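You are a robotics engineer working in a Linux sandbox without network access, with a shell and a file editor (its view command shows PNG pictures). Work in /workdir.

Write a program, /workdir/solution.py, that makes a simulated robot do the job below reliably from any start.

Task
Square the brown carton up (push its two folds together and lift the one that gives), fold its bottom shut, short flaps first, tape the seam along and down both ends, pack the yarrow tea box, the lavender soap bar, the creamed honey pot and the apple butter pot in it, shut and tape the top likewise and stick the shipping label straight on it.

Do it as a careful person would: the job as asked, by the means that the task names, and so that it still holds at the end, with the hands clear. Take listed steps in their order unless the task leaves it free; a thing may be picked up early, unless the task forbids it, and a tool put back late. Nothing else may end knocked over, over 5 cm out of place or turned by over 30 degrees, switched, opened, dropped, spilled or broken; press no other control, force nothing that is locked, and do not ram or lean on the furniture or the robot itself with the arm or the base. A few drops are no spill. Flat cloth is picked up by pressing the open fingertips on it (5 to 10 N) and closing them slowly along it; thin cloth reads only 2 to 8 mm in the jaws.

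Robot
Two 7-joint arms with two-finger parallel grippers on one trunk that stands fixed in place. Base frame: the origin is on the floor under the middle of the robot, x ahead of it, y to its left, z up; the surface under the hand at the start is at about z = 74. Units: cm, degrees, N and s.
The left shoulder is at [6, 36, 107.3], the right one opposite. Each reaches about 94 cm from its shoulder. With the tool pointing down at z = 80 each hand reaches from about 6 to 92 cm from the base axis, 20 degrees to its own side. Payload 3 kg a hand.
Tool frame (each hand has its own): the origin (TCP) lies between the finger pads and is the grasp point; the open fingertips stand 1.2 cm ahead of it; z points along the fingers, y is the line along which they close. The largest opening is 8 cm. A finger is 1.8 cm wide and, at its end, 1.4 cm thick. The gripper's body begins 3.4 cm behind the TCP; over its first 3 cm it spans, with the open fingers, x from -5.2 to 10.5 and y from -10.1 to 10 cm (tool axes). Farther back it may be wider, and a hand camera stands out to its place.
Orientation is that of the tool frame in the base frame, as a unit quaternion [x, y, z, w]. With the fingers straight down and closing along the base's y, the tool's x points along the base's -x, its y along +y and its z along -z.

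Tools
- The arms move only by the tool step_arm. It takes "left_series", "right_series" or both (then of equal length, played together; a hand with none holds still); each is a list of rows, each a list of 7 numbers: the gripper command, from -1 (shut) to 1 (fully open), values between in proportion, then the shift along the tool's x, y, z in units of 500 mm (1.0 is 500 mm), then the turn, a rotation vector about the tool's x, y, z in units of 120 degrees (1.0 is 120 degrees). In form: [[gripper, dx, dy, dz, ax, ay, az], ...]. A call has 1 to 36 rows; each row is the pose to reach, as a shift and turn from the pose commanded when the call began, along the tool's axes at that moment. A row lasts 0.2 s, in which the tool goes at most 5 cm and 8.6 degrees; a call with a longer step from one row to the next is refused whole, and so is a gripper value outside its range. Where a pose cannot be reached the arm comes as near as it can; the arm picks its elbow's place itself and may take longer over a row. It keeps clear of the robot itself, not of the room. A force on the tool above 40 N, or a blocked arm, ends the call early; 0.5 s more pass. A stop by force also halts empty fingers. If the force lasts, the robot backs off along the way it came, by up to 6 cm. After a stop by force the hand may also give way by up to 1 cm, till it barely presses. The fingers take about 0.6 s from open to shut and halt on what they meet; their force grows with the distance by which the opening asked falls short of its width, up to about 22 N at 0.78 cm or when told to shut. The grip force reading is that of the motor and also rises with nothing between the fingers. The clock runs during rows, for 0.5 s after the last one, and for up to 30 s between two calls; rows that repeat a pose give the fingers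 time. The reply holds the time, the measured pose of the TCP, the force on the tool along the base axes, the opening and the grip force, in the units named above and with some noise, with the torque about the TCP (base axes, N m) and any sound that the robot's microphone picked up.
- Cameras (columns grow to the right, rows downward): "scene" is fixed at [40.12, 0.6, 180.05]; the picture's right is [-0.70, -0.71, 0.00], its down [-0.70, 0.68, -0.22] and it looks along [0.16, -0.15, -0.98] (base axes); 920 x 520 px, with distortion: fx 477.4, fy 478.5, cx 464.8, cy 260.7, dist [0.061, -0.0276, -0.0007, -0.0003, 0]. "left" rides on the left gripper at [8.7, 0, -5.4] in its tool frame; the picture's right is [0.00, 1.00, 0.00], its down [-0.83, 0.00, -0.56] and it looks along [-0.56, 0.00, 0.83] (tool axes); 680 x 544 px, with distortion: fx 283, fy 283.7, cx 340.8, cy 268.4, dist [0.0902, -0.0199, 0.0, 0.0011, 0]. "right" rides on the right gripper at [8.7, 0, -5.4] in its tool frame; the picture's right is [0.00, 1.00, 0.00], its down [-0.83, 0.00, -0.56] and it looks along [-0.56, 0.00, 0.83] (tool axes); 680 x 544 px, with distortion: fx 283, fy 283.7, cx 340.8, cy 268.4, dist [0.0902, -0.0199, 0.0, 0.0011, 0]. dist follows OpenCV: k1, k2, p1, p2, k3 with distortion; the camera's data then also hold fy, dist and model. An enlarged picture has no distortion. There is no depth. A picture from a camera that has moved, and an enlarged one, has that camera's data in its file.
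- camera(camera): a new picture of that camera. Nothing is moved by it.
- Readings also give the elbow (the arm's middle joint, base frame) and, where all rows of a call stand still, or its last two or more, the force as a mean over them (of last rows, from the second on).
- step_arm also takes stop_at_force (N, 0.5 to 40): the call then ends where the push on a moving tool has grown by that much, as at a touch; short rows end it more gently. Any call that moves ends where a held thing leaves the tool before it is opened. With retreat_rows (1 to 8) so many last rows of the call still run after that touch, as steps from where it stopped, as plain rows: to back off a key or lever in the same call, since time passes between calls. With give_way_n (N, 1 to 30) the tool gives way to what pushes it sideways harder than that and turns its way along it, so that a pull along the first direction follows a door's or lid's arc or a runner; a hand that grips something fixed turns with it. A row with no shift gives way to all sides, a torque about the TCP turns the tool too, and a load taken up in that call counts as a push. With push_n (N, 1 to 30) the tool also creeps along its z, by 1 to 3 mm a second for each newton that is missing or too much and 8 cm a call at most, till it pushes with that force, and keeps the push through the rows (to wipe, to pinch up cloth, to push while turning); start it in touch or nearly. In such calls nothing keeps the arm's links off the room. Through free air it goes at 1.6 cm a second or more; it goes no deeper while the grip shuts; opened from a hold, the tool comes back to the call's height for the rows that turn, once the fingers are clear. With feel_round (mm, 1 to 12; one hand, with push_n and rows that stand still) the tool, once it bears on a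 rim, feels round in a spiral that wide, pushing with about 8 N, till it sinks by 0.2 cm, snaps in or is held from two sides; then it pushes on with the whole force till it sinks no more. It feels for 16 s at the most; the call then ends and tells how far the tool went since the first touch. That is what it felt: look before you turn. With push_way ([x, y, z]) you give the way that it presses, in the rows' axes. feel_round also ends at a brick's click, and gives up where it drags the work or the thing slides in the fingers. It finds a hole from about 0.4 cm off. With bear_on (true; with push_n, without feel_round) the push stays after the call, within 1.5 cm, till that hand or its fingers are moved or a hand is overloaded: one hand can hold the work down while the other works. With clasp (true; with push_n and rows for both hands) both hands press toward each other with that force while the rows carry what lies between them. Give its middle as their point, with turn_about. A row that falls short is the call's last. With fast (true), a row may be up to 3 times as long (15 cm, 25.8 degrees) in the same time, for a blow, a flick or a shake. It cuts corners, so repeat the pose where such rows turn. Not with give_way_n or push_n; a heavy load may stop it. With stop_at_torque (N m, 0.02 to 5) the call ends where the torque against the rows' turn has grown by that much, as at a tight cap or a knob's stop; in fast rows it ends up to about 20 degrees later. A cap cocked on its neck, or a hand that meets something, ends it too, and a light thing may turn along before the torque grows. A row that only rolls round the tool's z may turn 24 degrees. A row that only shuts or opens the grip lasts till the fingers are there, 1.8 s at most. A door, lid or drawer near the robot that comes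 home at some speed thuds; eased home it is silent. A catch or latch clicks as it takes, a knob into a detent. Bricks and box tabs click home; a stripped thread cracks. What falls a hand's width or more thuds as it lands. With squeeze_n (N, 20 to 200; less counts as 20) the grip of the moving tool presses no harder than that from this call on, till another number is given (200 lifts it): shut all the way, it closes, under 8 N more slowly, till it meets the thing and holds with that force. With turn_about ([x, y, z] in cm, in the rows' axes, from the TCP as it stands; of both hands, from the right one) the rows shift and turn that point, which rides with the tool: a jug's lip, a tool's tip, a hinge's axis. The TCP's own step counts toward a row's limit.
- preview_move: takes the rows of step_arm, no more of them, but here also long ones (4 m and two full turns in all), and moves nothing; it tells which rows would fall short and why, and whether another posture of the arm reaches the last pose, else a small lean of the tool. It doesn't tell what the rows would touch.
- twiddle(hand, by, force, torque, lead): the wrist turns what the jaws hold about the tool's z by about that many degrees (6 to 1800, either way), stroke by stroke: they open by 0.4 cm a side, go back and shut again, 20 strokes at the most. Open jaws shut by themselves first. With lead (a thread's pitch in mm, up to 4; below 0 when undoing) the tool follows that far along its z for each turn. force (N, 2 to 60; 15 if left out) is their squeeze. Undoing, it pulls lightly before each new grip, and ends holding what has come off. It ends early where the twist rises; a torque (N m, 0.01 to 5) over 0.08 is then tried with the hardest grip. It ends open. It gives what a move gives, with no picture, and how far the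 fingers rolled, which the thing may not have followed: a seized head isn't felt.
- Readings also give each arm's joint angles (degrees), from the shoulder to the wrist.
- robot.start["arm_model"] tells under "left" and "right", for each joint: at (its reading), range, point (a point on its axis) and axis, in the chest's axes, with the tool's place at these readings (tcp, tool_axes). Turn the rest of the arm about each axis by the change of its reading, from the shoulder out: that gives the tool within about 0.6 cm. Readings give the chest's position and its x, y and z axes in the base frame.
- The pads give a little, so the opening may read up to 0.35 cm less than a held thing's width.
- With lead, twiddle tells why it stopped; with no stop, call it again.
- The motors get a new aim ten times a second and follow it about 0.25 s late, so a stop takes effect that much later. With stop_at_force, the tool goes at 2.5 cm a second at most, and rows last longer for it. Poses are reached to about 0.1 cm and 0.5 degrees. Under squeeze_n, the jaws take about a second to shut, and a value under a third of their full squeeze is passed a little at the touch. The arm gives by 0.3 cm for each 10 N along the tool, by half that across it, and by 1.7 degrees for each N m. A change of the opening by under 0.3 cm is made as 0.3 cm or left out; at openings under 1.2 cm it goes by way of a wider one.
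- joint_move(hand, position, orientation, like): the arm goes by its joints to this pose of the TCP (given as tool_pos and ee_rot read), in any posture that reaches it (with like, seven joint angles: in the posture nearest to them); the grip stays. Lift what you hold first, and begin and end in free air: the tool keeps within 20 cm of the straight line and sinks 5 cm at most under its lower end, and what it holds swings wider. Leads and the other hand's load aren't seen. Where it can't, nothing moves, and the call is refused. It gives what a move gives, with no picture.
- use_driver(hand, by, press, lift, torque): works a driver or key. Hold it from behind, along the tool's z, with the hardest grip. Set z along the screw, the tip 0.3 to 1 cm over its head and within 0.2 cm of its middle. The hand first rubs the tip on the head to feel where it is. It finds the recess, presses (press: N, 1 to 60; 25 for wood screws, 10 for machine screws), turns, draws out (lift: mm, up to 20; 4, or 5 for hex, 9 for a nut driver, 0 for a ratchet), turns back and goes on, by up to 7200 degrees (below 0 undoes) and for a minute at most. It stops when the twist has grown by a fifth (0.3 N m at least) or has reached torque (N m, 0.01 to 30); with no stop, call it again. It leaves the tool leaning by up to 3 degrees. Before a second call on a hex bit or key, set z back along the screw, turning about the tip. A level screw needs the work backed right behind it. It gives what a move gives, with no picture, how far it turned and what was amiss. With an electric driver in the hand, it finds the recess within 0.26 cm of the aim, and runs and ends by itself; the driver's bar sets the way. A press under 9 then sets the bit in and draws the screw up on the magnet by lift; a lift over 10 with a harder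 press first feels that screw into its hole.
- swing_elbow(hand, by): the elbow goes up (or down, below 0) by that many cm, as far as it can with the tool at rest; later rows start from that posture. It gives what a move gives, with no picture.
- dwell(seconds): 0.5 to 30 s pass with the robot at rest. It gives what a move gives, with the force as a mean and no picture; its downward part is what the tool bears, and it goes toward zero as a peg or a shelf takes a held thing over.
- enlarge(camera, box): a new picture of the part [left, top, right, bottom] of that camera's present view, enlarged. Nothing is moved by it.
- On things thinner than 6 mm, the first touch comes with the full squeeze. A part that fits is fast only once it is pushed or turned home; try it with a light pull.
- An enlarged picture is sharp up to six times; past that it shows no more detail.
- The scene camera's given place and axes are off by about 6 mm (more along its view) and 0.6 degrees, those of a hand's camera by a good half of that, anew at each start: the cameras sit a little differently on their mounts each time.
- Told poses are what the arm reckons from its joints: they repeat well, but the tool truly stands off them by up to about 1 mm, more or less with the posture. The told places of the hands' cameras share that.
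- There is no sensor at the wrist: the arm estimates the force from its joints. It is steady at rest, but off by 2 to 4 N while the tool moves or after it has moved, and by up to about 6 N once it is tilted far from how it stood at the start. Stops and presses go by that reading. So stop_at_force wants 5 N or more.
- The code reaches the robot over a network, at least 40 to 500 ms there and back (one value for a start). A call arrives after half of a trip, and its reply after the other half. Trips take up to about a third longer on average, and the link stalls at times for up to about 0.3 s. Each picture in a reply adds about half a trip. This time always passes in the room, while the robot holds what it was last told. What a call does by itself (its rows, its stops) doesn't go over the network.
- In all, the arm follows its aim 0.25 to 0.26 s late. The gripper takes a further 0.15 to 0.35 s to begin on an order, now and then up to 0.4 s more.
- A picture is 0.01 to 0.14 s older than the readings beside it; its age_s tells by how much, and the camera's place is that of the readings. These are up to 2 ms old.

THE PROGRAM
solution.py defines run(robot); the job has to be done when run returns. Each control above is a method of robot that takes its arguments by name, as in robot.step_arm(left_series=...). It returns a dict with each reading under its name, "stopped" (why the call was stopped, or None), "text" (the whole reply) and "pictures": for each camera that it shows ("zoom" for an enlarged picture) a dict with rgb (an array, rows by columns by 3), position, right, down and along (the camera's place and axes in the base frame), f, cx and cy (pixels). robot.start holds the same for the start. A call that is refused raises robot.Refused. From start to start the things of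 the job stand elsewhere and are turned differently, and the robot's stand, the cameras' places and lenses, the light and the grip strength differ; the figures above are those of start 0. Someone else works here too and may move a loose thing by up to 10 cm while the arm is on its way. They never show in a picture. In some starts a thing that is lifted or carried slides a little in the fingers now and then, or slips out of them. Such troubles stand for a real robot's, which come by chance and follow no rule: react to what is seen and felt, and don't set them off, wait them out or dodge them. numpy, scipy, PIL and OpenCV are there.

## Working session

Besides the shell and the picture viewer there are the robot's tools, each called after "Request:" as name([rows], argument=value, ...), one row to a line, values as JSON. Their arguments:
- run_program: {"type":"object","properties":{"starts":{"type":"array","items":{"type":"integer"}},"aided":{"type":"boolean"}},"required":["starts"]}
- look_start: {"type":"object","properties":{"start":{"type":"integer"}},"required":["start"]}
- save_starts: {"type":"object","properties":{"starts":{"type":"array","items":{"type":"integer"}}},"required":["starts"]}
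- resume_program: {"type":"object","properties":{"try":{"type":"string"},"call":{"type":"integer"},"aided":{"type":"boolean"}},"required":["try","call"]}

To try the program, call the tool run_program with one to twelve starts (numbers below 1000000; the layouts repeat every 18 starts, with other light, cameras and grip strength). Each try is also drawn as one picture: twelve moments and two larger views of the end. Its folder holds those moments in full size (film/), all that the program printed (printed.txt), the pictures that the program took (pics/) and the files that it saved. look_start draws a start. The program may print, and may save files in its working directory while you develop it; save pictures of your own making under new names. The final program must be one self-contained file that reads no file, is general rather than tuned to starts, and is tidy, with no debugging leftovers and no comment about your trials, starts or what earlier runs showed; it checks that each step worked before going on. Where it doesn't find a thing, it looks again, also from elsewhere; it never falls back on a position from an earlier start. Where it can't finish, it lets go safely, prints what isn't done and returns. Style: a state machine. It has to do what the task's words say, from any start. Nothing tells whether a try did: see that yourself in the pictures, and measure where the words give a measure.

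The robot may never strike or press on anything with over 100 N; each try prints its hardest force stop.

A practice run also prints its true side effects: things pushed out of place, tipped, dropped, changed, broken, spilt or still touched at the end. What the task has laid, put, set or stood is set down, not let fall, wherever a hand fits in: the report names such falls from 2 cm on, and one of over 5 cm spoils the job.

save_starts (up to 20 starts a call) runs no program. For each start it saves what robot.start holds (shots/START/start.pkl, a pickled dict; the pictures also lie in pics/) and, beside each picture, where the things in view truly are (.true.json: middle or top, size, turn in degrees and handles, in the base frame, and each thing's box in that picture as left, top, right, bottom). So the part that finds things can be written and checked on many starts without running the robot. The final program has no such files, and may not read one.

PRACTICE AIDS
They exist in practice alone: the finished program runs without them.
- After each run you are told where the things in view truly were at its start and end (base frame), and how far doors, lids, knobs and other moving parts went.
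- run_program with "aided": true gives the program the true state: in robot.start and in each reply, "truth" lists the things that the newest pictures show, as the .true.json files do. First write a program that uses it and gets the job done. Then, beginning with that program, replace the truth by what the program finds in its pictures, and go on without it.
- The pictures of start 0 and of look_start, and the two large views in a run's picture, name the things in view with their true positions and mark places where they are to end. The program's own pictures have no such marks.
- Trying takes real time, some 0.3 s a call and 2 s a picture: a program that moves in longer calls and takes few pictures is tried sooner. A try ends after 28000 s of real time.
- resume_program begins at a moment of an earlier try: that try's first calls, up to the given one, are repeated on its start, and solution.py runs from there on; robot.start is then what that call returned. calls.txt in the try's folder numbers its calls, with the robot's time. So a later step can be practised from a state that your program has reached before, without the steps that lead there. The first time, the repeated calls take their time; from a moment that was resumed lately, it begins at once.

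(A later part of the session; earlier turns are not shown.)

```bash
cd /workdir; cat src/3_vision.py
```

```text
# -------------------------------------------------------------------------------------------- vision

BALL_SURFACE = unit(np.array([point for point in product((-1, 0, 1), repeat=3) if any(point)], float))
BINS = 8
COARSE, FINE = 1.1, 0.3


def balanced(rgb, clear):
    """The picture in Lab colours, with the cast and brightness that give its wood and card their usual brown."""
    brown = clear & (rgb[..., 0] > 1.12 * rgb[..., 1]) & (rgb[..., 0] < 1.7 * rgb[..., 1]) & (rgb[..., 1] > 1.12 * rgb[..., 2])
    gain = np.float32([0.57, 0.44, 0.31]) / np.median(rgb[brown], 0) if brown.mean() > 0.05 else 1
    return cv2.cvtColor(np.minimum(cv2.GaussianBlur(rgb, (0, 0), 0.9) * gain, 1), cv2.COLOR_RGB2Lab)


def colour_masks(lab):
    light, hue, chroma = lab[..., 0], np.degrees(np.arctan2(lab[..., 2], lab[..., 1])), np.hypot(lab[..., 1], lab[..., 2])
    return {"brown": (hue > 52) & (hue < 92) & (chroma > 7),
            "red": (hue > 10) & (hue < 50) & (chroma > 18),
            "green": (hue > 112) & (hue < 185) & (chroma > 10),
            "purple": (hue > -90) & (hue < 15) & (chroma > 8),
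            "white": (light > 57) & (chroma < 19),
            "light": (light > 57) & ((chroma < 19) | (hue > 80))}


class View:
    """A hand camera's picture without distortion, with its colours, its edges and the parts that the robot covers."""

    def __init__(self, picture, hand, mount, robot_balls):
        self.hand, self.mount = hand, mount
        self.told = Pose(np.array(picture["position"]), np.column_stack([picture[way] for way in ("right", "down", "along")]))
        self.lens = np.array([[picture["f"], 0, picture["cx"]], [0, picture["fy"], picture["cy"]], [0, 0, 1]])
        rgb, inside = (cv2.undistort(image, self.lens, np.array(picture["dist"]))
                       for image in (picture["rgb"].astype(np.float32) / 255, np.ones(picture["rgb"].shape[:2], np.uint8)))
        for ball in robot_balls:
            pixels, depth = self.project(ball[:3] + 1.15 * ball[3] * BALL_SURFACE)
            if depth.min() > 0.5:
                cv2.fillConvexPoly(inside, cv2.convexHull(pixels.astype(np.int32)), 0)
        self.clear = cv2.erode(inside, np.ones((9, 9)), borderValue=0) > 0
        self.lab = balanced(rgb, self.clear)
        self.colours = colour_masks(self.lab)
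        across, down = (cv2.Sobel(self.lab, -1, *way) * np.float32([1, 1.5, 1.5]) / 8 for way in ((1, 0), (0, 1)))
        self.tensor = np.dstack([(a * b).sum(2) * self.clear for a, b in ((across, across), (across, down), (down, down))])
        edges = [self.merit(self.strength(self.tensor, np.float32(heading(180 * i / BINS)))) for i in range(BINS)]
        self.near_edges = {grain: np.array([cv2.GaussianBlur(cv2.dilate(image, np.ones((size, size))), (0, 0), size / 4) for image in edges])
                           for grain, size in ((COARSE, 7), (FINE, 3))}

    @property
    def camera(self):
        return Pose(self.told.p + self.told.R @ self.mount[:3], self.told.R @ Rotation.from_rotvec(self.mount[3:], degrees=True).as_matrix())

    def project(self, points):
        camera = self.camera
        seen = ((points - camera.p).reshape(-1, 3) @ (camera.R @ self.lens.T)).reshape(points.shape)
        return seen[..., :2] / np.maximum(seen[..., 2:], 0.1), seen[..., 2]

    def on_level(self, pixels, z):
        rays = np.c_[pixels, np.ones(len(pixels))] @ np.linalg.inv(self.lens).T @ self.camera.R.T
        return self.camera.p + rays * (z - self.camera.p[2]) / np.minimum(rays[:, 2:], -0.05)

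    def index(self, pixels):
        return tuple(np.clip(pixels[..., i] + 0.5, 0, size - 1).astype(int) for i, size in zip((1, 0), self.clear.shape))

    def sees(self, points, blocks):
        seen, eye = self.clear[self.index(self.project(points)[0])], self.camera.p
        for block in blocks:
            seen[seen] = ~block.hides(eye, points[seen])
        return seen

    def across(self, points, ways):
        """The pixels of the points of an edge, the way across the edge there, and the pixels to a cm."""
        pixels, depth = self.project(points)
        along = self.project(points + 0.1 * ways)[0] - pixels + 1e-9
        return pixels, unit(along[..., ::-1] * [1, -1]), self.lens[0, 0] / np.maximum(depth, 0.1)

    @staticmethod
    def strength(tensor, normal):
        """How sharply the colour changes across this way, less what it changes along it."""
        a, b = normal[..., 0], normal[..., 1]
        across = tensor[..., 0] * a * a + 2 * tensor[..., 1] * a * b + tensor[..., 2] * b * b
        return np.sqrt(np.maximum(across - 4 * (tensor[..., 0] + tensor[..., 2] - across), 0))

    @staticmethod
    def merit(strength):
        return np.clip((strength - 0.5) / (strength + 1.0) * 1.3, 0, 1)

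    def nearest_edges(self, points, ways, reach):
        """For each point, the best edge of the picture within reach: its pixel, the way across it and its merit."""
        pixels, normals, scale = self.across(points, ways)
        shares = np.linspace(-1, 1, 21)
        line = (pixels[:, None] + shares[:, None] * (normals * (reach * scale + 1)[:, None])[:, None]).astype(np.float32)
        strength = self.strength(cv2.remap(self.tensor, line, None, cv2.INTER_LINEAR), normals[:, None])
        peak = (strength[:, 1:-1] >= strength[:, :-2]) & (strength[:, 1:-1] > strength[:, 2:])
        merit = self.merit(strength[:, 1:-1]) * peak * (1 - 0.7 * shares[1:-1] ** 2)
        return line[np.arange(len(line)), merit.argmax(1) + 1], normals, merit.max(1)

    def shows(self, colour, points, spread, blocks):
        """Which of the points are in sight and have this colour within so many pixels."""
        shown = cv2.dilate(np.uint8(self.colours[colour] & self.clear), np.ones((spread, spread)))[self.index(self.project(points)[0])] > 0
        shown[shown] = self.sees(points[shown], blocks)
        return shown


def matches(thing, views, others, reach):
    """For each view that shows the thing: which of its edge points are in sight, and the picture's edges near them."""
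    points, ways = thing.edges()
    for view in views:
        seen = view.sees(points, thing.shapes() + others)
        if seen.any():
            yield view, seen, *view.nearest_edges(points[seen], ways[seen], reach)


def merits(thing, views, others, reach=0.15):
    return np.concatenate([[], *(match[-1] for match in matches(thing, views, others, reach))])


def support(thing, views, others, reach=0.15):
    return (merits(thing, views, others, reach) - 0.25).sum()


def refine(things, views, others, reaches=(0.6, 0.3, 0.15), mounts=()):
    """Moves the things, and the cameras on the given mounts, until their edges lie on the pictures' edges."""
    for reach in reaches:
        found = [list(matches(thing, views, others + [block for other in things if other is not thing for block in other.shapes()], reach))
                 for thing in things]
        start = np.array(mounts)

        def changed(change):
            values = iter(change)
            for mount, was in zip(mounts, start):
                mount[:] = was + [next(values) for _ in was]
            return [replace(thing, **{name: getattr(thing, name) + next(values) * (1 if name in ("x", "y", "foot") else 6) for name in thing.FITTED})
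                    for thing in things]

        def misses(change):
            parts = [change, 3 * (start.ravel() + change[:start.size])]
            for thing, own in zip(changed(change), found):
                points = thing.edges()[0]
                parts += [((view.project(points[seen])[0] - pixels) * normals).sum(1) * merit for view, seen, pixels, normals, merit in own]
            return np.concatenate(parts)

        count = start.size + sum(len(thing.FITTED) for thing in things)
        things = changed(least_squares(misses, np.zeros(count), loss="soft_l1", f_scale=0.3 + 2 * reach, max_nfev=4).x)
    return things


def candidates(guess, views, others, far, wide, grain):
    """The places and turns, within these bounds of the guess, where the thing's colour and edges agree best with
    the views, as (score, thing), best first."""
    grid = guess.place + [(x, y, 0) for x, y in product(steps(-far[0], far[0], grain), steps(-far[1], far[1], grain))]
    (points, ways), (colour, spots), shapes = guess.edges(), guess.tint(), guess.shapes()
    in_sight = [np.flatnonzero(~np.any([block.hides(view.camera.p, points) for block in shapes], 0)) for view in views]
    ranked = []
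    for yaw in steps(-wide, wide, 70 * grain / np.linalg.norm((points - guess.place)[:, :2], axis=1).max()):
        R = turn(Z, yaw)
        probes = grid[:, None] + (spots - guess.place) @ R.T
        places = grid[np.max([view.shows(colour, probes, 7, others) for view in views], 0).mean(1) > 0.5]
        score = np.zeros(len(places))
        for view, seen in zip(views, in_sight):
            some = seen[::1 + len(seen) // 70]
            pixels, normals, _ = view.across(places[:, None] + (points[some] - guess.place) @ R.T, ways[some] @ R.T)
            bins = np.rint(np.arctan2(normals[..., 1], normals[..., 0]) / np.pi * BINS).astype(int) % BINS
            rows, columns = view.index(pixels)
            score += ((view.near_edges[grain][bins, rows, columns] - 0.3) * view.clear[rows, columns]).mean(1)
        ranked += [(score[i], replace(guess, x=places[i, 0], y=places[i, 1], yaw=guess.yaw + yaw)) for i in np.argsort(-score)[:50]]
    return sorted(ranked, key=lambda entry: -entry[0])


def distinct(ranked, count):
    best = []
    for _, thing in ranked:
        if len(best) < count and not any(thing.is_near(other, 1.6, 15, 360) for other in best):
            best.append(thing)
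    return best


def is_in_sight(thing, views, others):
    return any(view.sees(thing.tint()[1], others).all() for view in views)


def is_there(thing, views, others, reach=0.15):
    """Whether enough of the thing is in sight, with its colour and its edges."""
    colour, spots = thing.tint()
    tinted = np.max([view.shows(colour, spots, 3, others) for view in views], 0)
    merit = merits(thing, views, others, reach)
    return tinted.mean() > 0.45 and len(merit) >= 12 and merit.mean() > thing.PLAIN


def settle(thing, views, others):
    """Fits the thing, from the best value of each of its own angles on."""
    for name in thing.FITTED[3:]:
        thing = max([thing, *thing.variants(name)], key=lambda variant: support(variant, views, others, 0.5))
    return refine([thing], views, others)[0]


def locate(guess, views, others, far=(12, 12), wide=30, reach=0.15):
    """The thing as the views show it, or None."""
    rough = distinct(candidates(guess, views, others, far, wide, COARSE), 12)
    close = [entry for start in rough for entry in candidates(start, views, others, (0.9, 0.9), min(wide, 8), FINE)[:1]]
    fits = [settle(start, views, others) for start in [guess] + distinct(sorted(close, key=lambda entry: -entry[0]), 3)]
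    fits = [fit for fit in fits if is_there(fit, views, others, reach)]
    return max(fits, key=lambda fit: support(fit, views, others, reach), default=None)


def find_bench(views):
    """The bench, from the red strip along its front edge."""
    pieces = []
    for view in views:
        labels = cv2.connectedComponents((view.colours["red"] & view.clear).astype(np.uint8))[1]
        for label in np.flatnonzero(np.bincount(labels.ravel())[1:] > 300) + 1:
            pieces.append(view.on_level(np.argwhere(labels == label)[:, ::-1], TABLE))
    pieces = [points for points in pieces if np.ptp(points[:, 1]) > 8 * np.std(points[:, 0]) + 3]
    if not pieces:
        return None
    line = np.median(max(pieces, key=lambda points: np.ptp(points[:, 1]))[:, 0])
    points = np.vstack(pieces)
    points = points[np.abs(points[:, 0] - line) < 2]
    return Bench(line - 1.3, np.percentile(points[:, 1], 99.8), 0)


def shapes_of(things, but=()):
    return [block for name, thing in things.items() if name not in (BENCH, *but) for block in thing.shapes()]


def search_bench(name, bench, views, others, reach=0.15):
    """Looks for a thing all over the bench."""
    x, y = bench.x + 28, -20
    if name in KINDS:
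        return locate(Good(x, y, 0, name), views, others, (27, 65), 90 * (not KINDS[name].round), reach)
    guess, far, wide = {LEAFLET: (Leaflet(x + 14, y, 0), (16, 35), 35), GUN: (Gun(x, y, 0), (26, 65), 180),
                        FEEDER: (Feeder(x + 8, y, 0), (20, 65), 90), CARTON: (Carton(x - 4, y, -90), (16, 30), 45)}[name]
    return locate(guess, views, others, far, wide, reach)


def survey(views, mounts):
    """Finds the things on the bench, and with their help how the cameras sit on their mounts."""
    things = {}
    for reach in (0.6, 0.15):
        bench, guesses, things = find_bench(views), things, {}
        if bench is None:
            return {}
        for name in (LEAFLET, GUN, FEEDER, TEA, SOAP, APPLE, HONEY, CARTON):
            others = shapes_of(things)
            thing = (name in guesses and locate(guesses[name], views, others, (2, 2), 10)) or search_bench(name, bench, views, others, reach)
            if thing:
                things[name] = thing
        things = dict(zip(things, refine(list(things.values()), views, [], (0.9, 0.6, 0.4, 0.25, 0.15), list(mounts.values()))))
    return {**things, BENCH: bench}
```

```bash
cd /workdir; cat src/4_arms.py
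```

```text
# ---------------------------------------------------------------------------------------------- arms

TIP = np.array([0, 0, 1.2])
OPEN, SHUT = 8.0, 0.0

# Balls (x, y, z, radius) in the tool's frame that cover the gripper's body and camera, and the link behind it.
HAND_BALLS = np.array([(0, y, -5.3, 1.9) for y in np.linspace(-8.3, 8.3, 9)]
                      + [(0, y, -8.0, 3.0) for y in np.linspace(-7, 7, 5)]
                      + [(-3.6, 0, -6.5, 2.2), (9.3, 0, -6.8, 2.1), (5.5, 0, -8.2, 1.8)]
                      + [(0, 0, -13, 4.6), (0, 0, -17.5, 5.0), (0, 0, -22, 5.0)])
LINK_RADII = np.array([8, 7, 6.5, 6.5, 6.5, 6.5, 6.5, 6.5, 6, 6, 6, 6.5, 6, 6])


def hand_balls(opening, load=()):
    fingers = [(0, side * (opening / 2 + out), z, radius)
               for side in (1, -1) for out, z, radius in ((0.7, 0.3, 0.9), (1.0, -1.2, 1.1), (1.4, -2.6, 1.4))]
    return np.vstack([HAND_BALLS, fingers, *load])


def carried(balls, p, R):
    """Balls of the tool's frame in the base frame, for each of the poses."""
    centres = p[..., None, :] + balls[:, :3] @ np.swapaxes(R, -1, -2)
    return np.concatenate([centres, np.broadcast_to(balls[:, 3:], centres.shape[:-1] + (1,))], -1)


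def room(balls, blocks):
    """The least gap between each set of balls and the blocks."""
    gaps = [(block.distance(balls[..., :3]) - balls[..., 3]).min(-1) for block in blocks]
    return np.min(gaps, 0) if gaps else np.full(balls.shape[:-2], 99.0)


def gap(one, two):
    """The least gap between sets of balls."""
    a, b = one[..., :3], two[..., :3]
    square = (a * a).sum(-1)[..., :, None] + (b * b).sum(-1)[..., None, :] - 2 * a @ np.swapaxes(b, -1, -2)
    return (np.sqrt(np.maximum(square, 0)) - one[..., :, None, 3] - two[..., None, :, 3]).min((-1, -2))


class Arm:
    """The kinematics of one arm. Postures are joint angles in radians, and come in batches."""
    NATURAL = np.radians([0, 15, 0, 110, 0, 55, -45])

    def __init__(self, model, chest, chest_axes):
        self.at = np.radians(model["at"])
        self.low, self.high = np.radians(model["range"]).T
        self.points = np.array(model["point"]) @ chest_axes + chest
        self.axes = unit(np.array(model["axis"]) @ chest_axes)
        self.tool = Pose(np.array(model["tcp"]) @ chest_axes + chest, (np.array(model["tool_axes"]) @ chest_axes).T)
        self.cross = np.array([np.cross(np.eye(3), axis) for axis in self.axes])

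    def forward(self, q):
        """The tool's place and axes, and a point on each joint's axis with that axis."""
        R, t = np.broadcast_to(np.eye(3), q.shape[:-1] + (3, 3)), 0
        points, axes = [], []
        for i, K in enumerate(self.cross):
            points.append(R @ self.points[i] + t)
            axes.append(R @ self.axes[i])
            angle = (q[..., i] - self.at[i])[..., None, None]
            R = R @ (np.eye(3) + np.sin(angle) * K + (1 - np.cos(angle)) * (K @ K))
            t = points[i] - R @ self.points[i]
        return R @ self.tool.p + t, R @ self.tool.R, np.stack(points, -2), np.stack(axes, -2)

    def pose(self, q):
        return Pose(*self.forward(q)[:2])

    def solve(self, pose, q, rounds):
        """Moves each posture to the pose by the least turn of its joints, as the robot does; tells which got there."""
        for done in range(rounds + 1):
            p, R, points, axes = self.forward(q)
            miss = np.hstack([(pose.p - p) / 30, Rotation.from_matrix(pose.R @ np.swapaxes(R, 1, 2)).as_rotvec()])
            size = np.linalg.norm(miss, axis=1)
            if done == rounds or size.max() < 1e-3:
                return q, size < 4e-3
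            lever = np.concatenate([np.cross(axes, p[:, None] - points) / 30, axes], 2)
            change = (lever @ np.linalg.solve(np.swapaxes(lever, 1, 2) @ lever + 1e-3 * np.eye(6), miss[..., None]))[..., 0]
            change *= np.minimum(1, 0.4 / (np.abs(change).max(1, keepdims=True) + 1e-9))
            q = np.clip(q + change, self.low + 0.04, self.high - 0.04)

    def postures(self, pose, now):
        """A spread of postures that reach the pose."""
        spread = np.random.default_rng(0).normal(size=(90, 7)) * [0.8, 0.4, 0.8, 0.3, 0.8, 0.6, 1.6]
        q, there = self.solve(pose, np.clip(np.vstack([now, self.NATURAL + spread]), self.low, self.high), 25)
        distinct = []
        for posture in q[there]:
            if all(np.abs(posture - other).max() > 0.2 for other in distinct):
                distinct.append(posture)
        return np.reshape(distinct, (-1, 7))

    def follow(self, poses, q):
        """The courses of the postures that can follow the poses to the end."""
        course = q[:, None]
        for pose in poses:
            if len(course):
                q, there = self.solve(pose, course[:, -1], 5)
                course = np.concatenate([course, q[:, None]], 1)[there]
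        return course[:, 1:]

    def margin(self, q):
        return np.degrees(np.minimum(q - self.low, self.high - q).min(-1))

    def balls(self, q, hand):
        """The balls that cover the arm's links, and those of the hand."""
        p, R, points, axes = self.forward(q)
        shoulder, upper, elbow, wrist = (points[..., i, :] for i in (0, 2, 3, 5))
        forearm = axes[..., 4, :] * np.sign((axes[..., 4, :] * (wrist - elbow)).sum(-1, keepdims=True))
        centres = np.stack([shoulder - 14 * Z, shoulder, *(shoulder + share * (upper - shoulder) for share in (0.28, 0.55, 0.82)),
                            elbow - 4 * axes[..., 3, :], elbow + 4 * axes[..., 3, :],
                            *(wrist - back * forearm for back in (30, 23, 16, 9, 2)),
                            wrist - 5 * axes[..., 5, :], wrist + 5 * axes[..., 5, :]], -2)
        links = np.concatenate([centres, np.broadcast_to(LINK_RADII[:, None], centres.shape[:-1] + (1,))], -1)
        return links, carried(hand, p, R)


@dataclass
class Leg:
    """A stretch of a move: the poses for each hand that takes part, the pace in cm a row, and a wait at its end."""
    poses: dict
    step: float = 4.5
    wait: float = 0.0
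    swing: float = 8.0


def both(poses_of, *pace):
    return Leg({hand: list(poses_of(hand)) for hand in HANDS}, *pace)


def rows_of(start, leg, step, swing):
    """The leg's poses, filled in so that the hands keep time with each other."""
    rows, last = {hand: [] for hand in leg.poses}, start
    for poses in zip(*leg.poses.values()):
        goal = dict(zip(leg.poses, poses))
        count = max(last[hand].rows_to(goal[hand], step, swing) for hand in goal)
        for hand in goal:
            rows[hand] += [last[hand].toward(goal[hand], (k + 1) / count) for k in range(count)]
        last = goal
    return rows


def paths_of(legs, step):
    """The poses of the hands through all the legs; a hand waits where a leg leaves it out."""
    last = {hand: poses[0] for leg in legs[::-1] for hand, poses in leg.poses.items()}
    paths = {hand: [] for hand in last}
    for leg in legs:
        rows = rows_of(last, leg, step, 2.4 * step)
        for hand in paths:
            paths[hand] += rows.get(hand, [last[hand]] * len(next(iter(rows.values()))))
            last[hand] = paths[hand][-1]
    return paths


class Plan(NamedTuple):
    cost: float
    courses: dict
    clearance: float
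    margin: float


class Rig:
    """Moves the arms and keeps them clear of each other and of the things in the room."""

    def __init__(self, robot, things):
        self.robot, self.things, self.reading = robot, things, robot.start
        chest, axes = np.array(self.reading["chest position"]), np.array(self.reading["chest axes"])
        self.arms = {hand: Arm(self.reading["arm_model"][hand], chest, axes) for hand in HANDS}
        self.aim = {hand: self.pose(hand) for hand in HANDS}
        self.opening = {hand: OPEN for hand in HANDS}
        self.load = {hand: () for hand in HANDS}
        self.sounds, self.trail = "", []

    def pose(self, hand):
        return Pose(np.array(self.reading[hand + "_tool_pos"]), Rotation.from_quat(self.reading[hand + "_ee_rot"]).as_matrix())

    def posture(self, hand):
        return np.radians(self.reading[hand + "_joint angles"])

    def force(self, hand):
        return np.array(self.reading[hand + "_ft_force"])

    def width(self, hand):
        return self.reading[hand + "_width"]

    def balls(self, hand, q=None):
        return self.arms[hand].balls(self.posture(hand) if q is None else q, hand_balls(self.width(hand), self.load[hand]))

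    def blocks(self, carton=None):
        return [block for name, thing in self.things.items() for block in (carton if name == CARTON and carton else thing).blocks()]

    # ---- planning

    def in_way(self, legs, opening, touching=()):
        """The names of the things that the grippers would meet, besides those that they are meant to touch."""
        balls = np.concatenate([carried(hand_balls(opening, self.load[hand]), *map(np.array, zip(*path))).reshape(-1, 4)
                                for hand, path in paths_of(legs, 2.5).items()])
        return [name for name, thing in self.things.items() if name not in touching and room(balls, thing.blocks()) < 0.15]

    def check(self, legs, opening, touching):
        for name in self.in_way(legs, opening, touching):
            raise Blocked(name)

    def plan(self, legs, opening, touching, carton=None):
        """Picks the postures in which to begin the legs, with the carton as it is or as given. An arm that takes no part rests."""
        self.check(legs, opening, touching)
        paths = paths_of(legs, 5)
        hands = list(paths)
        options, blocks = {}, self.blocks(carton)
        for hand in hands:
            arm, now = self.arms[hand], self.posture(hand)
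            courses = arm.follow(paths[hand], arm.postures(paths[hand][0], now))
            if not len(courses):
                raise Trouble(f"the {hand} arm does not reach")
            links, gripper = arm.balls(courses[:, ::2], hand_balls(opening, self.load[hand]))
            clear = room(links[..., 2:, :], blocks).min(1)
            cost = (self.crowding(clear) + np.maximum(0, 20 - arm.margin(courses).min(1)) ** 2 / 30
                    + 0.4 * np.linalg.norm(courses[:, 0] - now, axis=1) + 0.4 * np.abs(np.diff(courses, axis=1)).max(2).sum(1))
            best = np.argsort(cost)[:14]
            options[hand] = courses[best], np.concatenate([links, gripper], -2)[best], cost[best], clear[best]
        for hand in set(HANDS) - set(hands):
            still = np.concatenate(self.balls(hand, self.rest_posture(hand)), -2)[None, None]
            options[hand] = [None], still, np.zeros(1), np.full(1, 99.0)
        (_, left, left_cost, left_clear), (_, right, right_cost, right_clear) = options[LEFT], options[RIGHT]
        apart = np.array([gap(one, right).min(1) for one in left])
        cost = left_cost[:, None] + right_cost + self.crowding(apart)
        i, j = np.unravel_index(cost.argmin(), cost.shape)
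        clearance = min(apart[i, j], left_clear[i], right_clear[j])
        if clearance < 0.3:
            raise Trouble("the arms have no room")
        courses = {hand: options[hand][0][k] for hand, k in zip(HANDS, (i, j)) if hand in hands}
        return Plan(cost[i, j], courses, clearance, min(self.arms[hand].margin(courses[hand]).min() for hand in hands))

    @staticmethod
    def crowding(clearance):
        return np.maximum(0, 6 - clearance) ** 2 / 2 + 100 * (clearance < 0.3)

    def route(self, hand, goal):
        """Postures that lead to the goal through free air, or None."""
        arm, now, blocks = self.arms[hand], self.posture(hand), self.blocks()
        other = np.concatenate(self.balls(OTHER[hand]))

        def clearance(q):
            links, gripper = self.balls(hand, q)
            return np.min([room(links[..., 2:, :], blocks), room(gripper, blocks),
                           gap(np.concatenate([links, gripper], -2), other), gap(gripper, links[..., :5, :])], 0)

        def raised(q):
            return arm.solve(arm.pose(q).raised(8), q[None], 10)[0][0]

        share = np.linspace(0, 1, 13)[:, None]
        wanted = min(3.0, *(clearance(np.array([now, goal])) - 0.3))
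        noise = np.random.default_rng(0).normal(size=(60, 7)) * np.linspace(0.1, 0.7, 60)[:, None]
        middles = np.clip((now + goal) / 2 + noise, arm.low + 0.15, arm.high - 0.15)
        routes = [[now, goal], [now, raised(now), raised(goal), goal]] + [[now, middle, goal] for middle in middles]
        routes += [[now, raised(now), middle, raised(goal), goal] for middle in middles]
        for route in routes:
            if clearance(np.vstack([a + share * (b - a) for a, b in zip(route, route[1:])])).min() >= wanted:
                return route
        return None

    # ---- moving

    def call(self, control, **arguments):
        try:
            self.reading = control(**arguments)
        except self.robot.Refused as refusal:
            raise Trouble(f"a move was refused: {refusal}")
        self.sounds += " ".join(line for line in self.reading["text"].splitlines() if "heard" in line)

    def play(self, rows, **options):
        """Plays the rows, and tells why they were stopped, if they were."""
        for first in range(0, len(next(iter(rows.values()))), 36):
            part, series = {hand: [self.aim[hand]] + poses[first:first + 36] for hand, poses in rows.items()}, {}
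            for hand, (aim, *poses) in part.items():
                series[hand + "_series"] = [np.r_[self.opening[hand] / 4 - 1, (pose.p - aim.p) @ aim.R / 50,
                                                  aim.turn_to(pose) / 120].tolist() for pose in poses]
            self.call(self.robot.step_arm, **series, **options)
            stopped = self.reading["stopped"] or ("out of reach" if "out of reach" in self.reading["text"] else None)
            self.aim.update({hand: self.pose(hand) if stopped else poses[-1] for hand, poses in part.items()})
            if stopped:
                done = np.argmin(sum(np.array([self.aim[hand].rows_to(pose, 0.1, 0.5) for pose in poses]) for hand, poses in part.items()))
                part = {hand: poses[:done + 1] for hand, poses in part.items()}
            self.trail.append((part, dict(self.opening)))
            if stopped:
                return stopped
        return None

    def perform(self, *legs, **options):
        """Plays the legs, which are all for the same hands, in as few calls as their waits allow."""
        rows, start = {}, dict(self.aim)
        for leg in legs:
            for hand, poses in rows_of(start, leg, leg.step, leg.swing).items():
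                rows[hand] = rows.get(hand, []) + poses
                start[hand] = poses[-1]
            if leg.wait or leg is legs[-1]:
                stopped, rows = self.play(rows, **options), {}
                if stopped:
                    raise Trouble(f"the arm stopped: {stopped}")
            if leg.wait:
                self.call(self.robot.dwell, seconds=leg.wait)

    def feel(self, leg, force):
        """Plays a leg until it ends or the hand meets this force; tells whether it did."""
        return self.play(rows_of(self.aim, leg, leg.step, leg.swing), stop_at_force=force) is not None

    def grip(self, openings, **options):
        changed = {hand: opening for hand, opening in openings.items() if options or opening != self.opening[hand]}
        self.opening.update(changed)
        if changed:
            self.play({hand: [self.aim[hand]] * 4 for hand in changed}, **options)

    def back_out(self):
        """Takes the hands back the way they came, and lets go of things where they were taken."""
        for rows, openings in self.trail[::-1]:
            self.grip(openings)
            self.perform(Leg({hand: poses[::-1] for hand, poses in rows.items()}))
        self.trail = []

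    def swing(self, hand, route):
        """Follows a route by joint moves, in pieces so short that the tool neither strays nor sinks far in one."""
        arm = self.arms[hand]
        for start, end in zip(route, route[1:]):
            places = arm.forward(np.linspace(start, end, 9))[0]
            stray = np.linalg.norm(places - np.linspace(places[0], places[-1], 9), axis=1).max()
            if stray > 12 or places[:, 2].min() < min(places[[0, -1], 2]) - 2.5 or np.abs(end - start).max() > 2:
                self.swing(hand, [start, (start + end) / 2, end])
            elif np.abs(end - start).max() > 0.05:
                pose = arm.pose(end)
                self.call(self.robot.joint_move, hand=hand, position=pose.p.tolist(), like=np.degrees(end).tolist(),
                          orientation=Rotation.from_matrix(pose.R).as_quat().tolist())
                self.aim[hand] = self.pose(hand)
                if self.reading["stopped"]:
                    raise Trouble(f"the arm stopped: {self.reading['stopped']}")

    def natural(self, hand, pose):
        return self.arms[hand].solve(pose, Arm.NATURAL[None], 40)[0][0]

    def rest_posture(self, hand):
        """High beside the work, with the camera on it."""
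        pose = Pose(np.array([54, 36 * SIDE[hand] - 16, 113]), frame(-Z, x=-heading(-75 * SIDE[hand])))
        return self.natural(hand, pose)

    def rest(self):
        self.bring({hand: self.rest_posture(hand) for hand in HANDS})

    def begin(self, plan):
        self.bring({hand: plan.courses[hand][0] if hand in plan.courses else self.rest_posture(hand) for hand in HANDS})

    def bring(self, goals):
        """Brings the arms into these postures; where they are in each other's way, one steps aside."""
        self.trail = []
        for _ in range(3):
            for hand in list(goals):
                fits = all(gap(np.concatenate(self.balls(hand, goals[hand])), np.concatenate(self.balls(other))) > 3
                           for other in goals if other != hand)
                route = self.route(hand, goals[hand]) if fits else None
                if route:
                    self.swing(hand, route)
                    del goals[hand]
            if not goals:
                return
            for hand in goals:
                self.swing(hand, self.route(hand, self.rest_posture(hand)) or [])
        raise Trouble("the arms find no free way")
```

```bash
cd /workdir; cat src/5_moves.py
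```

```text
# ------------------------------------------------------------------------------------ paths of the hands

FINGER_EDGE = np.array([-0.9, 0, 1.2])
HOVER = 14.0


def leaning(camera_side, lean):
    """The tool points down and leans away from its camera's side by this angle."""
    return frame(-Z * cos(lean) + camera_side * sin(lean), x=camera_side)


def drag_flat(carton, goal):
    """Both hands press on the flat carton and slide it to the goal."""
    def pads(hand, where, height):
        return Pose.placing(TIP, where.at(8.5 - 13.5 * SIDE[hand], 0, TABLE + 2 * CARD + height),
                            leaning(-SIDE[hand] * where.ahead, 5))

    return [both(lambda hand: [pads(hand, carton, HOVER + 6), pads(hand, carton, 2)]),
            both(lambda hand: [pads(hand, carton, -0.35)], 0.5),
            both(lambda hand: [pads(hand, where, -0.35) for where in carton.way_to(goal)], 1.5),
            both(lambda hand: [pads(hand, goal, 1.5)], 0.7),
            both(lambda hand: [pads(hand, goal, HOVER + 6)])]


def fold_stop(carton, shift=0.0, lean=8.0):
    """The left fingers stand against the fold that stays on the table."""
    height = np.interp(lean, [8, 29], [0.45, 1.1])
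    return Pose.placing(FINGER_EDGE, carton.at(shift - LENGTH / 2 - 0.4, 0, TABLE + height), leaning(-carton.ahead, -lean))


def push_folds(carton, harder):
    """The hands push the two folds together, and the right one lifts its fold until the carton gapes."""
    def fold(inward, height):
        return Pose.placing(FINGER_EDGE, carton.at(LENGTH / 2 + WIDTH + 0.4 - inward, 0, TABLE + 0.4 + height),
                            leaning(carton.ahead, 6))

    def arc(angle, slack=0.0):
        return fold(1 + WIDTH * (1 - cos(angle)) - 0.35 * sin(angle) - slack, WIDTH * (sin(angle) - 0.035))

    stop, wide = fold_stop(carton), fold_stop(carton, -0.5)
    squeeze = [fold(inward + harder, height) for inward, height in ((1.5, 0), (1.9, 0.7), (2.3, 1.4), (2.7, 2.1), (3.0, 2.8))]
    rise = [arc(angle) for angle in steps(25, 60, 5)]
    sink = [arc(angle, 0.3) for angle in steps(55, 20, 5)] + [arc(20, 2)]
    return [Leg({LEFT: [wide.raised(HOVER + 6), wide.raised(2.5)], RIGHT: [fold(-0.5, HOVER + 6), fold(-0.5, 2.5)]}),
            Leg({LEFT: [wide, stop], RIGHT: [fold(-0.5, 0), fold(0, 0)]}, 0.8),
            Leg({LEFT: [stop] * len(squeeze), RIGHT: squeeze}, 0.25),
            Leg({LEFT: [stop] * len(rise), RIGHT: rise}, 0.8),
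            Leg({LEFT: [stop] * len(sink), RIGHT: sink}, 1.5),
            Leg({LEFT: [wide.raised(2), wide.raised(HOVER + 6)], RIGHT: [arc(20, 2).raised(2), arc(20, 2).raised(HOVER)]})]


def square_up(carton, goal, hold):
    """The right fingers cradle the lifted fold and lead it over, past square, so that the carton springs back to square.
    The left hand pushes the carton along to the goal meanwhile, and holds it until its own friction does."""
    R = frame(-Z - 0.3 * carton.ahead, y=-carton.ahead)
    gape = min(carton.corner, 80)

    def shift(angle):
        return np.interp(angle, [gape + 4, max(60, gape + 8)], [0, (goal.place - carton.place) @ carton.ahead])

    def cradle(angle, outward, height):
        fold = carton.at(shift(angle) + LENGTH / 2 + WIDTH * cos(angle) + 0.3 + outward, 0,
                         TABLE + 2 * CARD + WIDTH * sin(angle) + height)
        return Pose.placing(np.array([0, -3.0, -0.6]), fold, R)

    def stop(angle):
        return fold_stop(carton, shift(angle), np.interp(angle, [56, 82], [8, 29]))

    wide, rise = stop(gape).moved(-0.5 * carton.ahead), steps(gape, 88, 4)
    aside = stop(88).moved(4 * Z - 4 * carton.ahead)
    clear = fold_stop(carton, -4).raised(HOVER + 6)
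    over, free = steps(88, 134, 4), cradle(134, -0.3, -0.8)
    return [Leg({LEFT: [wide.raised(HOVER + 6), wide.raised(2.5)], RIGHT: [cradle(gape, 1.2, HOVER + 2), cradle(gape, 1.2, 3)]}),
            Leg({LEFT: [wide, stop(gape)], RIGHT: [cradle(gape, 1.2, 0.2), cradle(gape, -0.5, 0.2)]}, 0.6),
            Leg({LEFT: [stop(angle) for angle in rise], RIGHT: [cradle(angle, -0.35, 0.15) for angle in rise]}, 1.0, swing=3),
            Leg({LEFT: [stop(88)], RIGHT: [cradle(88, -0.3, -0.9)]}, 0.3),
            Leg({LEFT: [aside, aside.raised(6), clear], RIGHT: [cradle(88, -0.3, -0.9)] * 3}, 2.5),
            Leg({LEFT: [clear] * len(over), RIGHT: [cradle(angle, -0.3, -0.8) for angle in over]}, 1.0, wait=hold),
            Leg({LEFT: [clear], RIGHT: [free.moved(10 * Z + 4 * carton.ahead)]}, 0.6),
            Leg({LEFT: [clear], RIGHT: [free.moved(22 * Z + 6 * carton.ahead)]})]


def roll(start, take, goal, put, half, angle, pitches):
    """The hands clasp two walls at the height `take`, lift the carton, roll it away from the robot about the line
    between them, and set it down at the height `put`. Start and goal are the middle of that line, and head across it."""
    def clasp(hand, where, height, rolled, slack):
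        pitch, inward = np.interp(rolled, [0, angle], pitches), -SIDE[hand] * where.aside
        up, edge = turn(where.aside, rolled) @ Z, 0.9 * np.clip(pitch / 3, -1, 1)
        wall = where.at(0, SIDE[hand] * (half + CARD + slack), height)
        return Pose.placing(np.array([-edge, 0, 1.2]), wall + edge * up, frame(inward * cos(pitch) - up * sin(pitch), x=-up))

    high = TABLE + 20
    return [both(lambda hand: [clasp(hand, start, take + HOVER, 0, 4), clasp(hand, start, take, 0, 2.5)]),
            both(lambda hand: [clasp(hand, start, take, 0, -0.7)], 0.5),
            both(lambda hand: [clasp(hand, start, high, 0, -0.7)], 1.0),
            both(lambda hand: [clasp(hand, where, high, 0, -0.7) for where in start.way_to(goal)], 1.0, 0, 3),
            both(lambda hand: [clasp(hand, goal, high, rolled, -0.7) for rolled in steps(0, angle, 6)], 1.0, 0, 4),
            both(lambda hand: [clasp(hand, goal, put + 1.5, angle, -0.7)], 1.5),
            both(lambda hand: [clasp(hand, goal, put, angle, -0.7)], 0.4),
            both(lambda hand: [clasp(hand, goal, put, angle, 2)], 1.0),
            both(lambda hand: [clasp(hand, goal, put + 18, angle, 5)])]


def stand_up(carton, goal):
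    """The lying carton is clasped by its short walls and stood on its top flaps."""
    up_the_wall = 12.0
    start = Thing(*carton.at(up_the_wall * cos(carton.corner), 0, 0)[:2], carton.yaw + 90)
    end = Thing(*goal.at(0, WIDTH / 2 - up_the_wall, 0)[:2], goal.yaw - 90)
    return roll(start, TABLE + CARD + up_the_wall * sin(carton.corner), end, TABLE + FLAP + WALL / 2 + 0.05, LENGTH / 2, 90, (6, 0))


def turn_over(carton, goal):
    """The carton is clasped by its long walls and stood on its taped bottom."""
    under_rim = 7.4
    return roll(carton, carton.rim - under_rim, goal, TABLE + CARD + under_rim + 0.05, WIDTH / 2, 180, (13, -13))


def on_flap(hinge, out, angle, reach, lean, face=1, slack=0.0):
    """The fingertips on the outer (1) or inner (-1) face of a flap, this far from its hinge."""
    way, normal = Z * cos(angle) - out * sin(angle), out * cos(angle) + Z * sin(angle)
    tip = hinge + reach * way + face * normal * (CARD / 2 + slack + 0.9 * abs(cos(angle + lean)))
    return Pose.placing(TIP, tip, leaning(out, -lean))


def long_hinge(carton, hand):
    return carton.at(0, SIDE[hand] * (WIDTH + CARD) / 2, carton.rim), SIDE[hand] * carton.aside


def spread_long_flaps(carton, goal):
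    """The hands bend the long flaps out of the way from inside, and bring the carton to the goal by them."""
    def inside(hand, where, angle, slack=0.0):
        return on_flap(*long_hinge(where, hand), angle, 6.5, 15, -1, slack)

    def entry(hand):
        return inside(hand, carton, np.clip(carton.left if hand == LEFT else carton.right, -35, 25), 1.5)

    return [both(lambda hand: [entry(hand).raised(HOVER), entry(hand).raised(3)]),
            both(lambda hand: [entry(hand)] + [inside(hand, carton, angle) for angle in (-35, -40)], 1.2),
            both(lambda hand: [inside(hand, where, -40) for where in carton.way_to(goal)], 1.5, 0, 4),
            both(lambda hand: [inside(hand, goal, angle) for angle in steps(-40, -120, 8)], 1.6, 5),
            both(lambda hand: [inside(hand, goal, angle) for angle in steps(-110, -50, 10)], 1.6),
            both(lambda hand: [inside(hand, goal, -50).raised(HOVER)])]


def fold_short_flaps(carton, hold):
    """The hands fold the short flaps far past shut, so that they spring back to shut."""
    def outside(hand, angle, slack=0.0):
        end = SIDE[hand] * np.sign(carton.yaw)
        hinge = carton.at(end * (LENGTH + CARD) / 2, 0, carton.rim - CARD)
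        return on_flap(hinge, end * carton.ahead, angle, np.interp(angle, [100, 150], [4.6, 3.6]),
                       np.interp(angle, [100, 140], [12, 5]), 1, slack)

    first = min(carton.far, carton.near, 60)
    return [both(lambda hand: [outside(hand, first, 1.8).raised(HOVER), outside(hand, first, 1.8).raised(4)]),
            both(lambda hand: [outside(hand, first, 1.8)], 2),
            both(lambda hand: [outside(hand, angle) for angle in steps(first, 155, 8)], 1.6, hold),
            both(lambda hand: [outside(hand, angle) for angle in steps(155, 60, 10)], 1.6),
            both(lambda hand: [outside(hand, 60).raised(HOVER)])]


def fold_long_flaps(carton, goal, hold):
    """The hands lift the long flaps by their edges, bring the carton to the goal by them and hold them shut."""
    def outside(hand, where, angle, slack=0.0):
        hinge, out = long_hinge(where, hand)
        lean = np.interp(angle, [30, 80], [22, 30])
        if angle > -lean:
            return on_flap(hinge, out, angle, 6.5, lean, 1, slack)
        R = leaning(out, -lean)
        edge = hinge + FLAP * (Z * cos(angle) - out * sin(angle))
        return Pose.placing(TIP, edge + R @ [1.08 + slack, 0, FLAP - 6.5], R)

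    first = float(np.clip(min(carton.left, carton.right) - 10, -80, -10))
    return [both(lambda hand: [outside(hand, carton, first, 1.5).raised(HOVER + 2), outside(hand, carton, first, 1.5).raised(4)]),
            both(lambda hand: [outside(hand, carton, first, 1.5)], 2),
            both(lambda hand: [outside(hand, carton, angle) for angle in steps(first, -10, 10)], 1.6),
            both(lambda hand: [outside(hand, where, -10) for where in carton.way_to(goal)], 1.5, 0, 4),
            both(lambda hand: [outside(hand, goal, angle) for angle in steps(-10, 92, 7.5)], 1.0, hold),
            both(lambda hand: [outside(hand, goal, angle) for angle in steps(80, 30, 10)], 1.6),
            both(lambda hand: [outside(hand, goal, 30).raised(HOVER)])]


def on_lid(carton, ahead, aside, height, R):
    return Pose.placing(TIP, carton.at(ahead, aside, carton.rim + CARD + height), R)


# The gun is taken with the tool pitched; its weight then turns it until its handle rests on the hand's camera.
GUN_GRASP, GUN_PITCH, GUN_REST = (-3.7, -1.7), 15.0, 19.0
ROLLER = np.array([-17.8 * cos(GUN_REST), -3.05, 17.8 * sin(GUN_REST)])
GUN_BALLS = np.array([(-7.4 * cos(GUN_REST), 2.45, 7.4 * sin(GUN_REST), 6.0), (*ROLLER, 2.0)])


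def fetch_gun(gun):
    """Gives the legs to reach for the gun, to lift it, to lay it back and to leave it."""
    grasp = Pose(gun.at(*GUN_GRASP, Gun.AXIS), leaning(-gun.ahead, -GUN_PITCH))
    return ([Leg({RIGHT: [grasp.raised(HOVER), grasp.raised(4)]}), Leg({RIGHT: [grasp]}, 0.5)],
            [Leg({RIGHT: [grasp.raised(4)]}, 1.0), Leg({RIGHT: [grasp.raised(30)]}, 2.5)],
            [Leg({RIGHT: [grasp.raised(30), grasp.raised(4)]}, 2.5, swing=5), Leg({RIGHT: [grasp]}, 0.4)],
            [Leg({RIGHT: [grasp.raised(4)]}, 1.5), Leg({RIGHT: [grasp.raised(HOVER + 6)]})])


def tape_seam(carton, roller=ROLLER):
    """The left fingers straddle the seam and hold both flaps down, while the gun goes up the far end and over the lid.
    Then they move to the left flap to steady the carton, and the gun goes down the near end and tips to cut the tape."""
    def gun(ahead, height, lean):
        R = turn(carton.aside, -lean) @ frame(carton.aside * cos(GUN_REST) - Z * sin(GUN_REST), x=Z)
        return Pose.placing(roller, carton.at(ahead, 0, carton.rim + CARD + height), R)

    def straddle(height):
        return on_lid(carton, -9, 0, 0.35 + height, leaning(-carton.ahead, -22))

    def steady(height):
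        return on_lid(carton, 6, 6, 0.42 + height, leaning(carton.aside, -28))

    def leg(left, right, step, swing=3):
        count = max(len(left), len(right))
        right = [gun(*stop) for stop in right]
        return Leg({LEFT: left * (count // len(left)), RIGHT: right * (count // len(right))}, step, 0, swing)

    above, halfway, past = (15, 6, 15), (3.5, 0.6, 13), (-5, 0.6, 25)
    away = straddle(7).moved(17 * carton.aside)
    return {"hover": leg([straddle(HOVER + 2)], [(15, 10, 15)], 3, 5),
            "down": leg([straddle(7)], [above], 3),
            "hold": leg([straddle(0.5), straddle(-0.3), straddle(-1.2)], [above], 0.5),
            "in": leg([straddle(-1.2)], [(15, 0, 12), (14.7, -5, 12)], 2),
            "far end": leg([straddle(-1.2)], [(12.7, -5, 12), (12.6, -2, 12), (12.7, -0.3, 12), (12.9, 0.8, 12),
                                              (12.3, 1.3, 15), (11.5, 1.2, 15)], 0.5),
            "far half": leg([straddle(-1.2)], [(11.3, 0.6, 15), halfway], 0.5),
            "let go": leg([straddle(4)], [halfway], 1),
            "step aside": leg([away, steady(6).moved(9 * carton.aside - 6 * carton.ahead)], [halfway], 4, 8),
            "middle": leg([steady(3).moved(3 * carton.aside)], [past], 0.6),
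            "steady": leg([steady(0.5), steady(-0.7)], [past], 0.4),
            "near end": leg([steady(-0.7)], [(-9, 0.6, 40), (-12.4, 0.7, 50), (-14.2, 0.4, 50), (-14.2, -1.2, 50),
                                             (-13.1, -1.2, 50), (-13.1, -5, 50)], 0.5, 2),
            "cut": leg([steady(-0.7)], [(-13.1, -5, 35)], 0.5, 2),
            "off": leg([steady(-0.7), steady(4)], [(-16, -5, 35)], 0.8),
            "out": leg([steady(HOVER).moved(6 * carton.aside)], [(-16, 7, 25)], 3)}


def carry(good, goal, yaw, goal_yaw, height):
    """The left hand takes the good at about this yaw, and puts it down at about that one. Gives the legs to reach for it,
    to lift and bring it, to lower it and to leave it. A box comes down a little aside, clear of the carton's wall."""
    kind = good.kind

    def holding(thing, about):
        yaw = about if kind.round else about + wrap(thing.yaw - about, 180)
        return Pose(thing.place - kind.off_centre * heading(yaw) + (thing.top - kind.depth) * Z, leaning(-heading(yaw), kind.lean))

    take, put = holding(good, yaw), holding(goal, goal_yaw)
    lifted, aside = take.raised(height), put.moved(-0.4 * kind.off_centre * heading(goal_yaw))
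    above = aside.raised(lifted.p[2] - put.p[2])
    over = [Pose(lifted.toward(above, share).p, leaning(-heading(yaw + share * (goal_yaw - yaw)), kind.lean))
            for share in steps(0, 1, 0.125)[1:-1]]
    return ([Leg({LEFT: [take.raised(9), take.raised(3.5)]}), Leg({LEFT: [take]}, 0.5)],
            [Leg({LEFT: [take.raised(2)]}, 1.0), Leg({LEFT: [lifted, *over, above]}, 3.5)],
            [Leg({LEFT: [aside.raised(6), put.raised(3)]}, 2.5), Leg({LEFT: [put.raised(-0.15)]}, 0.4)],
            [Leg({LEFT: [put.raised(3)]}, 1.5), Leg({LEFT: [put.raised(9), above]})])


def slide(good, goal, hand, yaw, roll):
    """Fingertips press on a good that cannot be taken, and slide it over the table. With a roll, the hand is open
    and presses with its outer finger alone, which reaches farther."""
    R = leaning(-heading(yaw), 0 if roll else 8) @ turn(X, -roll)
    pad = np.array([0, np.sign(roll) * OPEN / 2, 1.2])

    def pads(where, height):
        return Pose.placing(pad, where.place + (good.top + height) * Z, R)

    return [Leg({hand: [pads(good, 10), pads(good, 1.5)]}), Leg({hand: [pads(good, -0.3)]}, 0.4),
            Leg({hand: [pads(goal, -0.3)]}, 0.8), Leg({hand: [pads(goal, 1.5)]}, 0.6), Leg({hand: [pads(goal, 10)]})]


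def label_hold(way, pitch):
    return frame(way * cos(pitch) - Z * sin(pitch), x=np.cross(Z, way))


def peel_label(label):
    """The left hand pinches the label's free end and peels it up. Gives the legs before and while it holds it."""
    pinch = Pose.placing(TIP, label.at(1.6 - Label.LENGTH / 2, 0, label.z + 0.6), label_hold(label.ahead, 38))
    back = pinch.moved(-4 * label.ahead)
    return ([Leg({LEFT: [back.moved(9 * Z - 4 * label.ahead), back]}), Leg({LEFT: [pinch]}, 1.0)],
            [Leg({LEFT: [pinch.moved(up * Z - off * label.ahead) for off, up in ((1, 1), (2, 3), (3, 6), (5, 10))]}, 0.6),
             Leg({LEFT: [pinch.moved(18 * Z - 8 * label.ahead)]}, 2.5)])


LABEL_ASIDE = 4.4


def lay_label(carton):
    """The label's far end comes down first and the rest is rolled on. Gives the legs before and after letting go."""
    def tip(ahead, height, pitch):
        return on_lid(carton, ahead, LABEL_ASIDE, height - 0.25, label_hold(carton.ahead, pitch))

    return ([Leg({LEFT: [tip(-1, 16, 40), tip(-0.3, 9, 40)]}, 2.0),
             Leg({LEFT: [tip(-0.3, 7.6, 40), tip(-1.8, 5.6, 47), tip(-2.9, 3.2, 54), tip(-3.1, 2.7, 55)]}, 0.6, swing=3)],
            [Leg({LEFT: [tip(-5, 2.9, 55), tip(-9, 4, 55)]}, 0.5), Leg({LEFT: [tip(-9, HOVER, 55)]})])


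def press_label(label):
    """The shut fingers press the label down, spot by spot."""
    def pads(ahead, height):
        return Pose.placing(TIP, label.at(ahead, 0, label.z + height), leaning(-label.ahead, 0))

    spots, legs = (4.3, 1.4, -1.4, -4.3), []
    for ahead in spots:
        legs += [Leg({LEFT: [pads(ahead, 2)]}, 2.5), Leg({LEFT: [pads(ahead, -0.3)]}, 0.4, 0.5), Leg({LEFT: [pads(ahead, 2)]}, 1.0)]
    return [Leg({LEFT: [pads(spots[0], HOVER)]}), *legs, Leg({LEFT: [pads(spots[-1], HOVER)]})]
```

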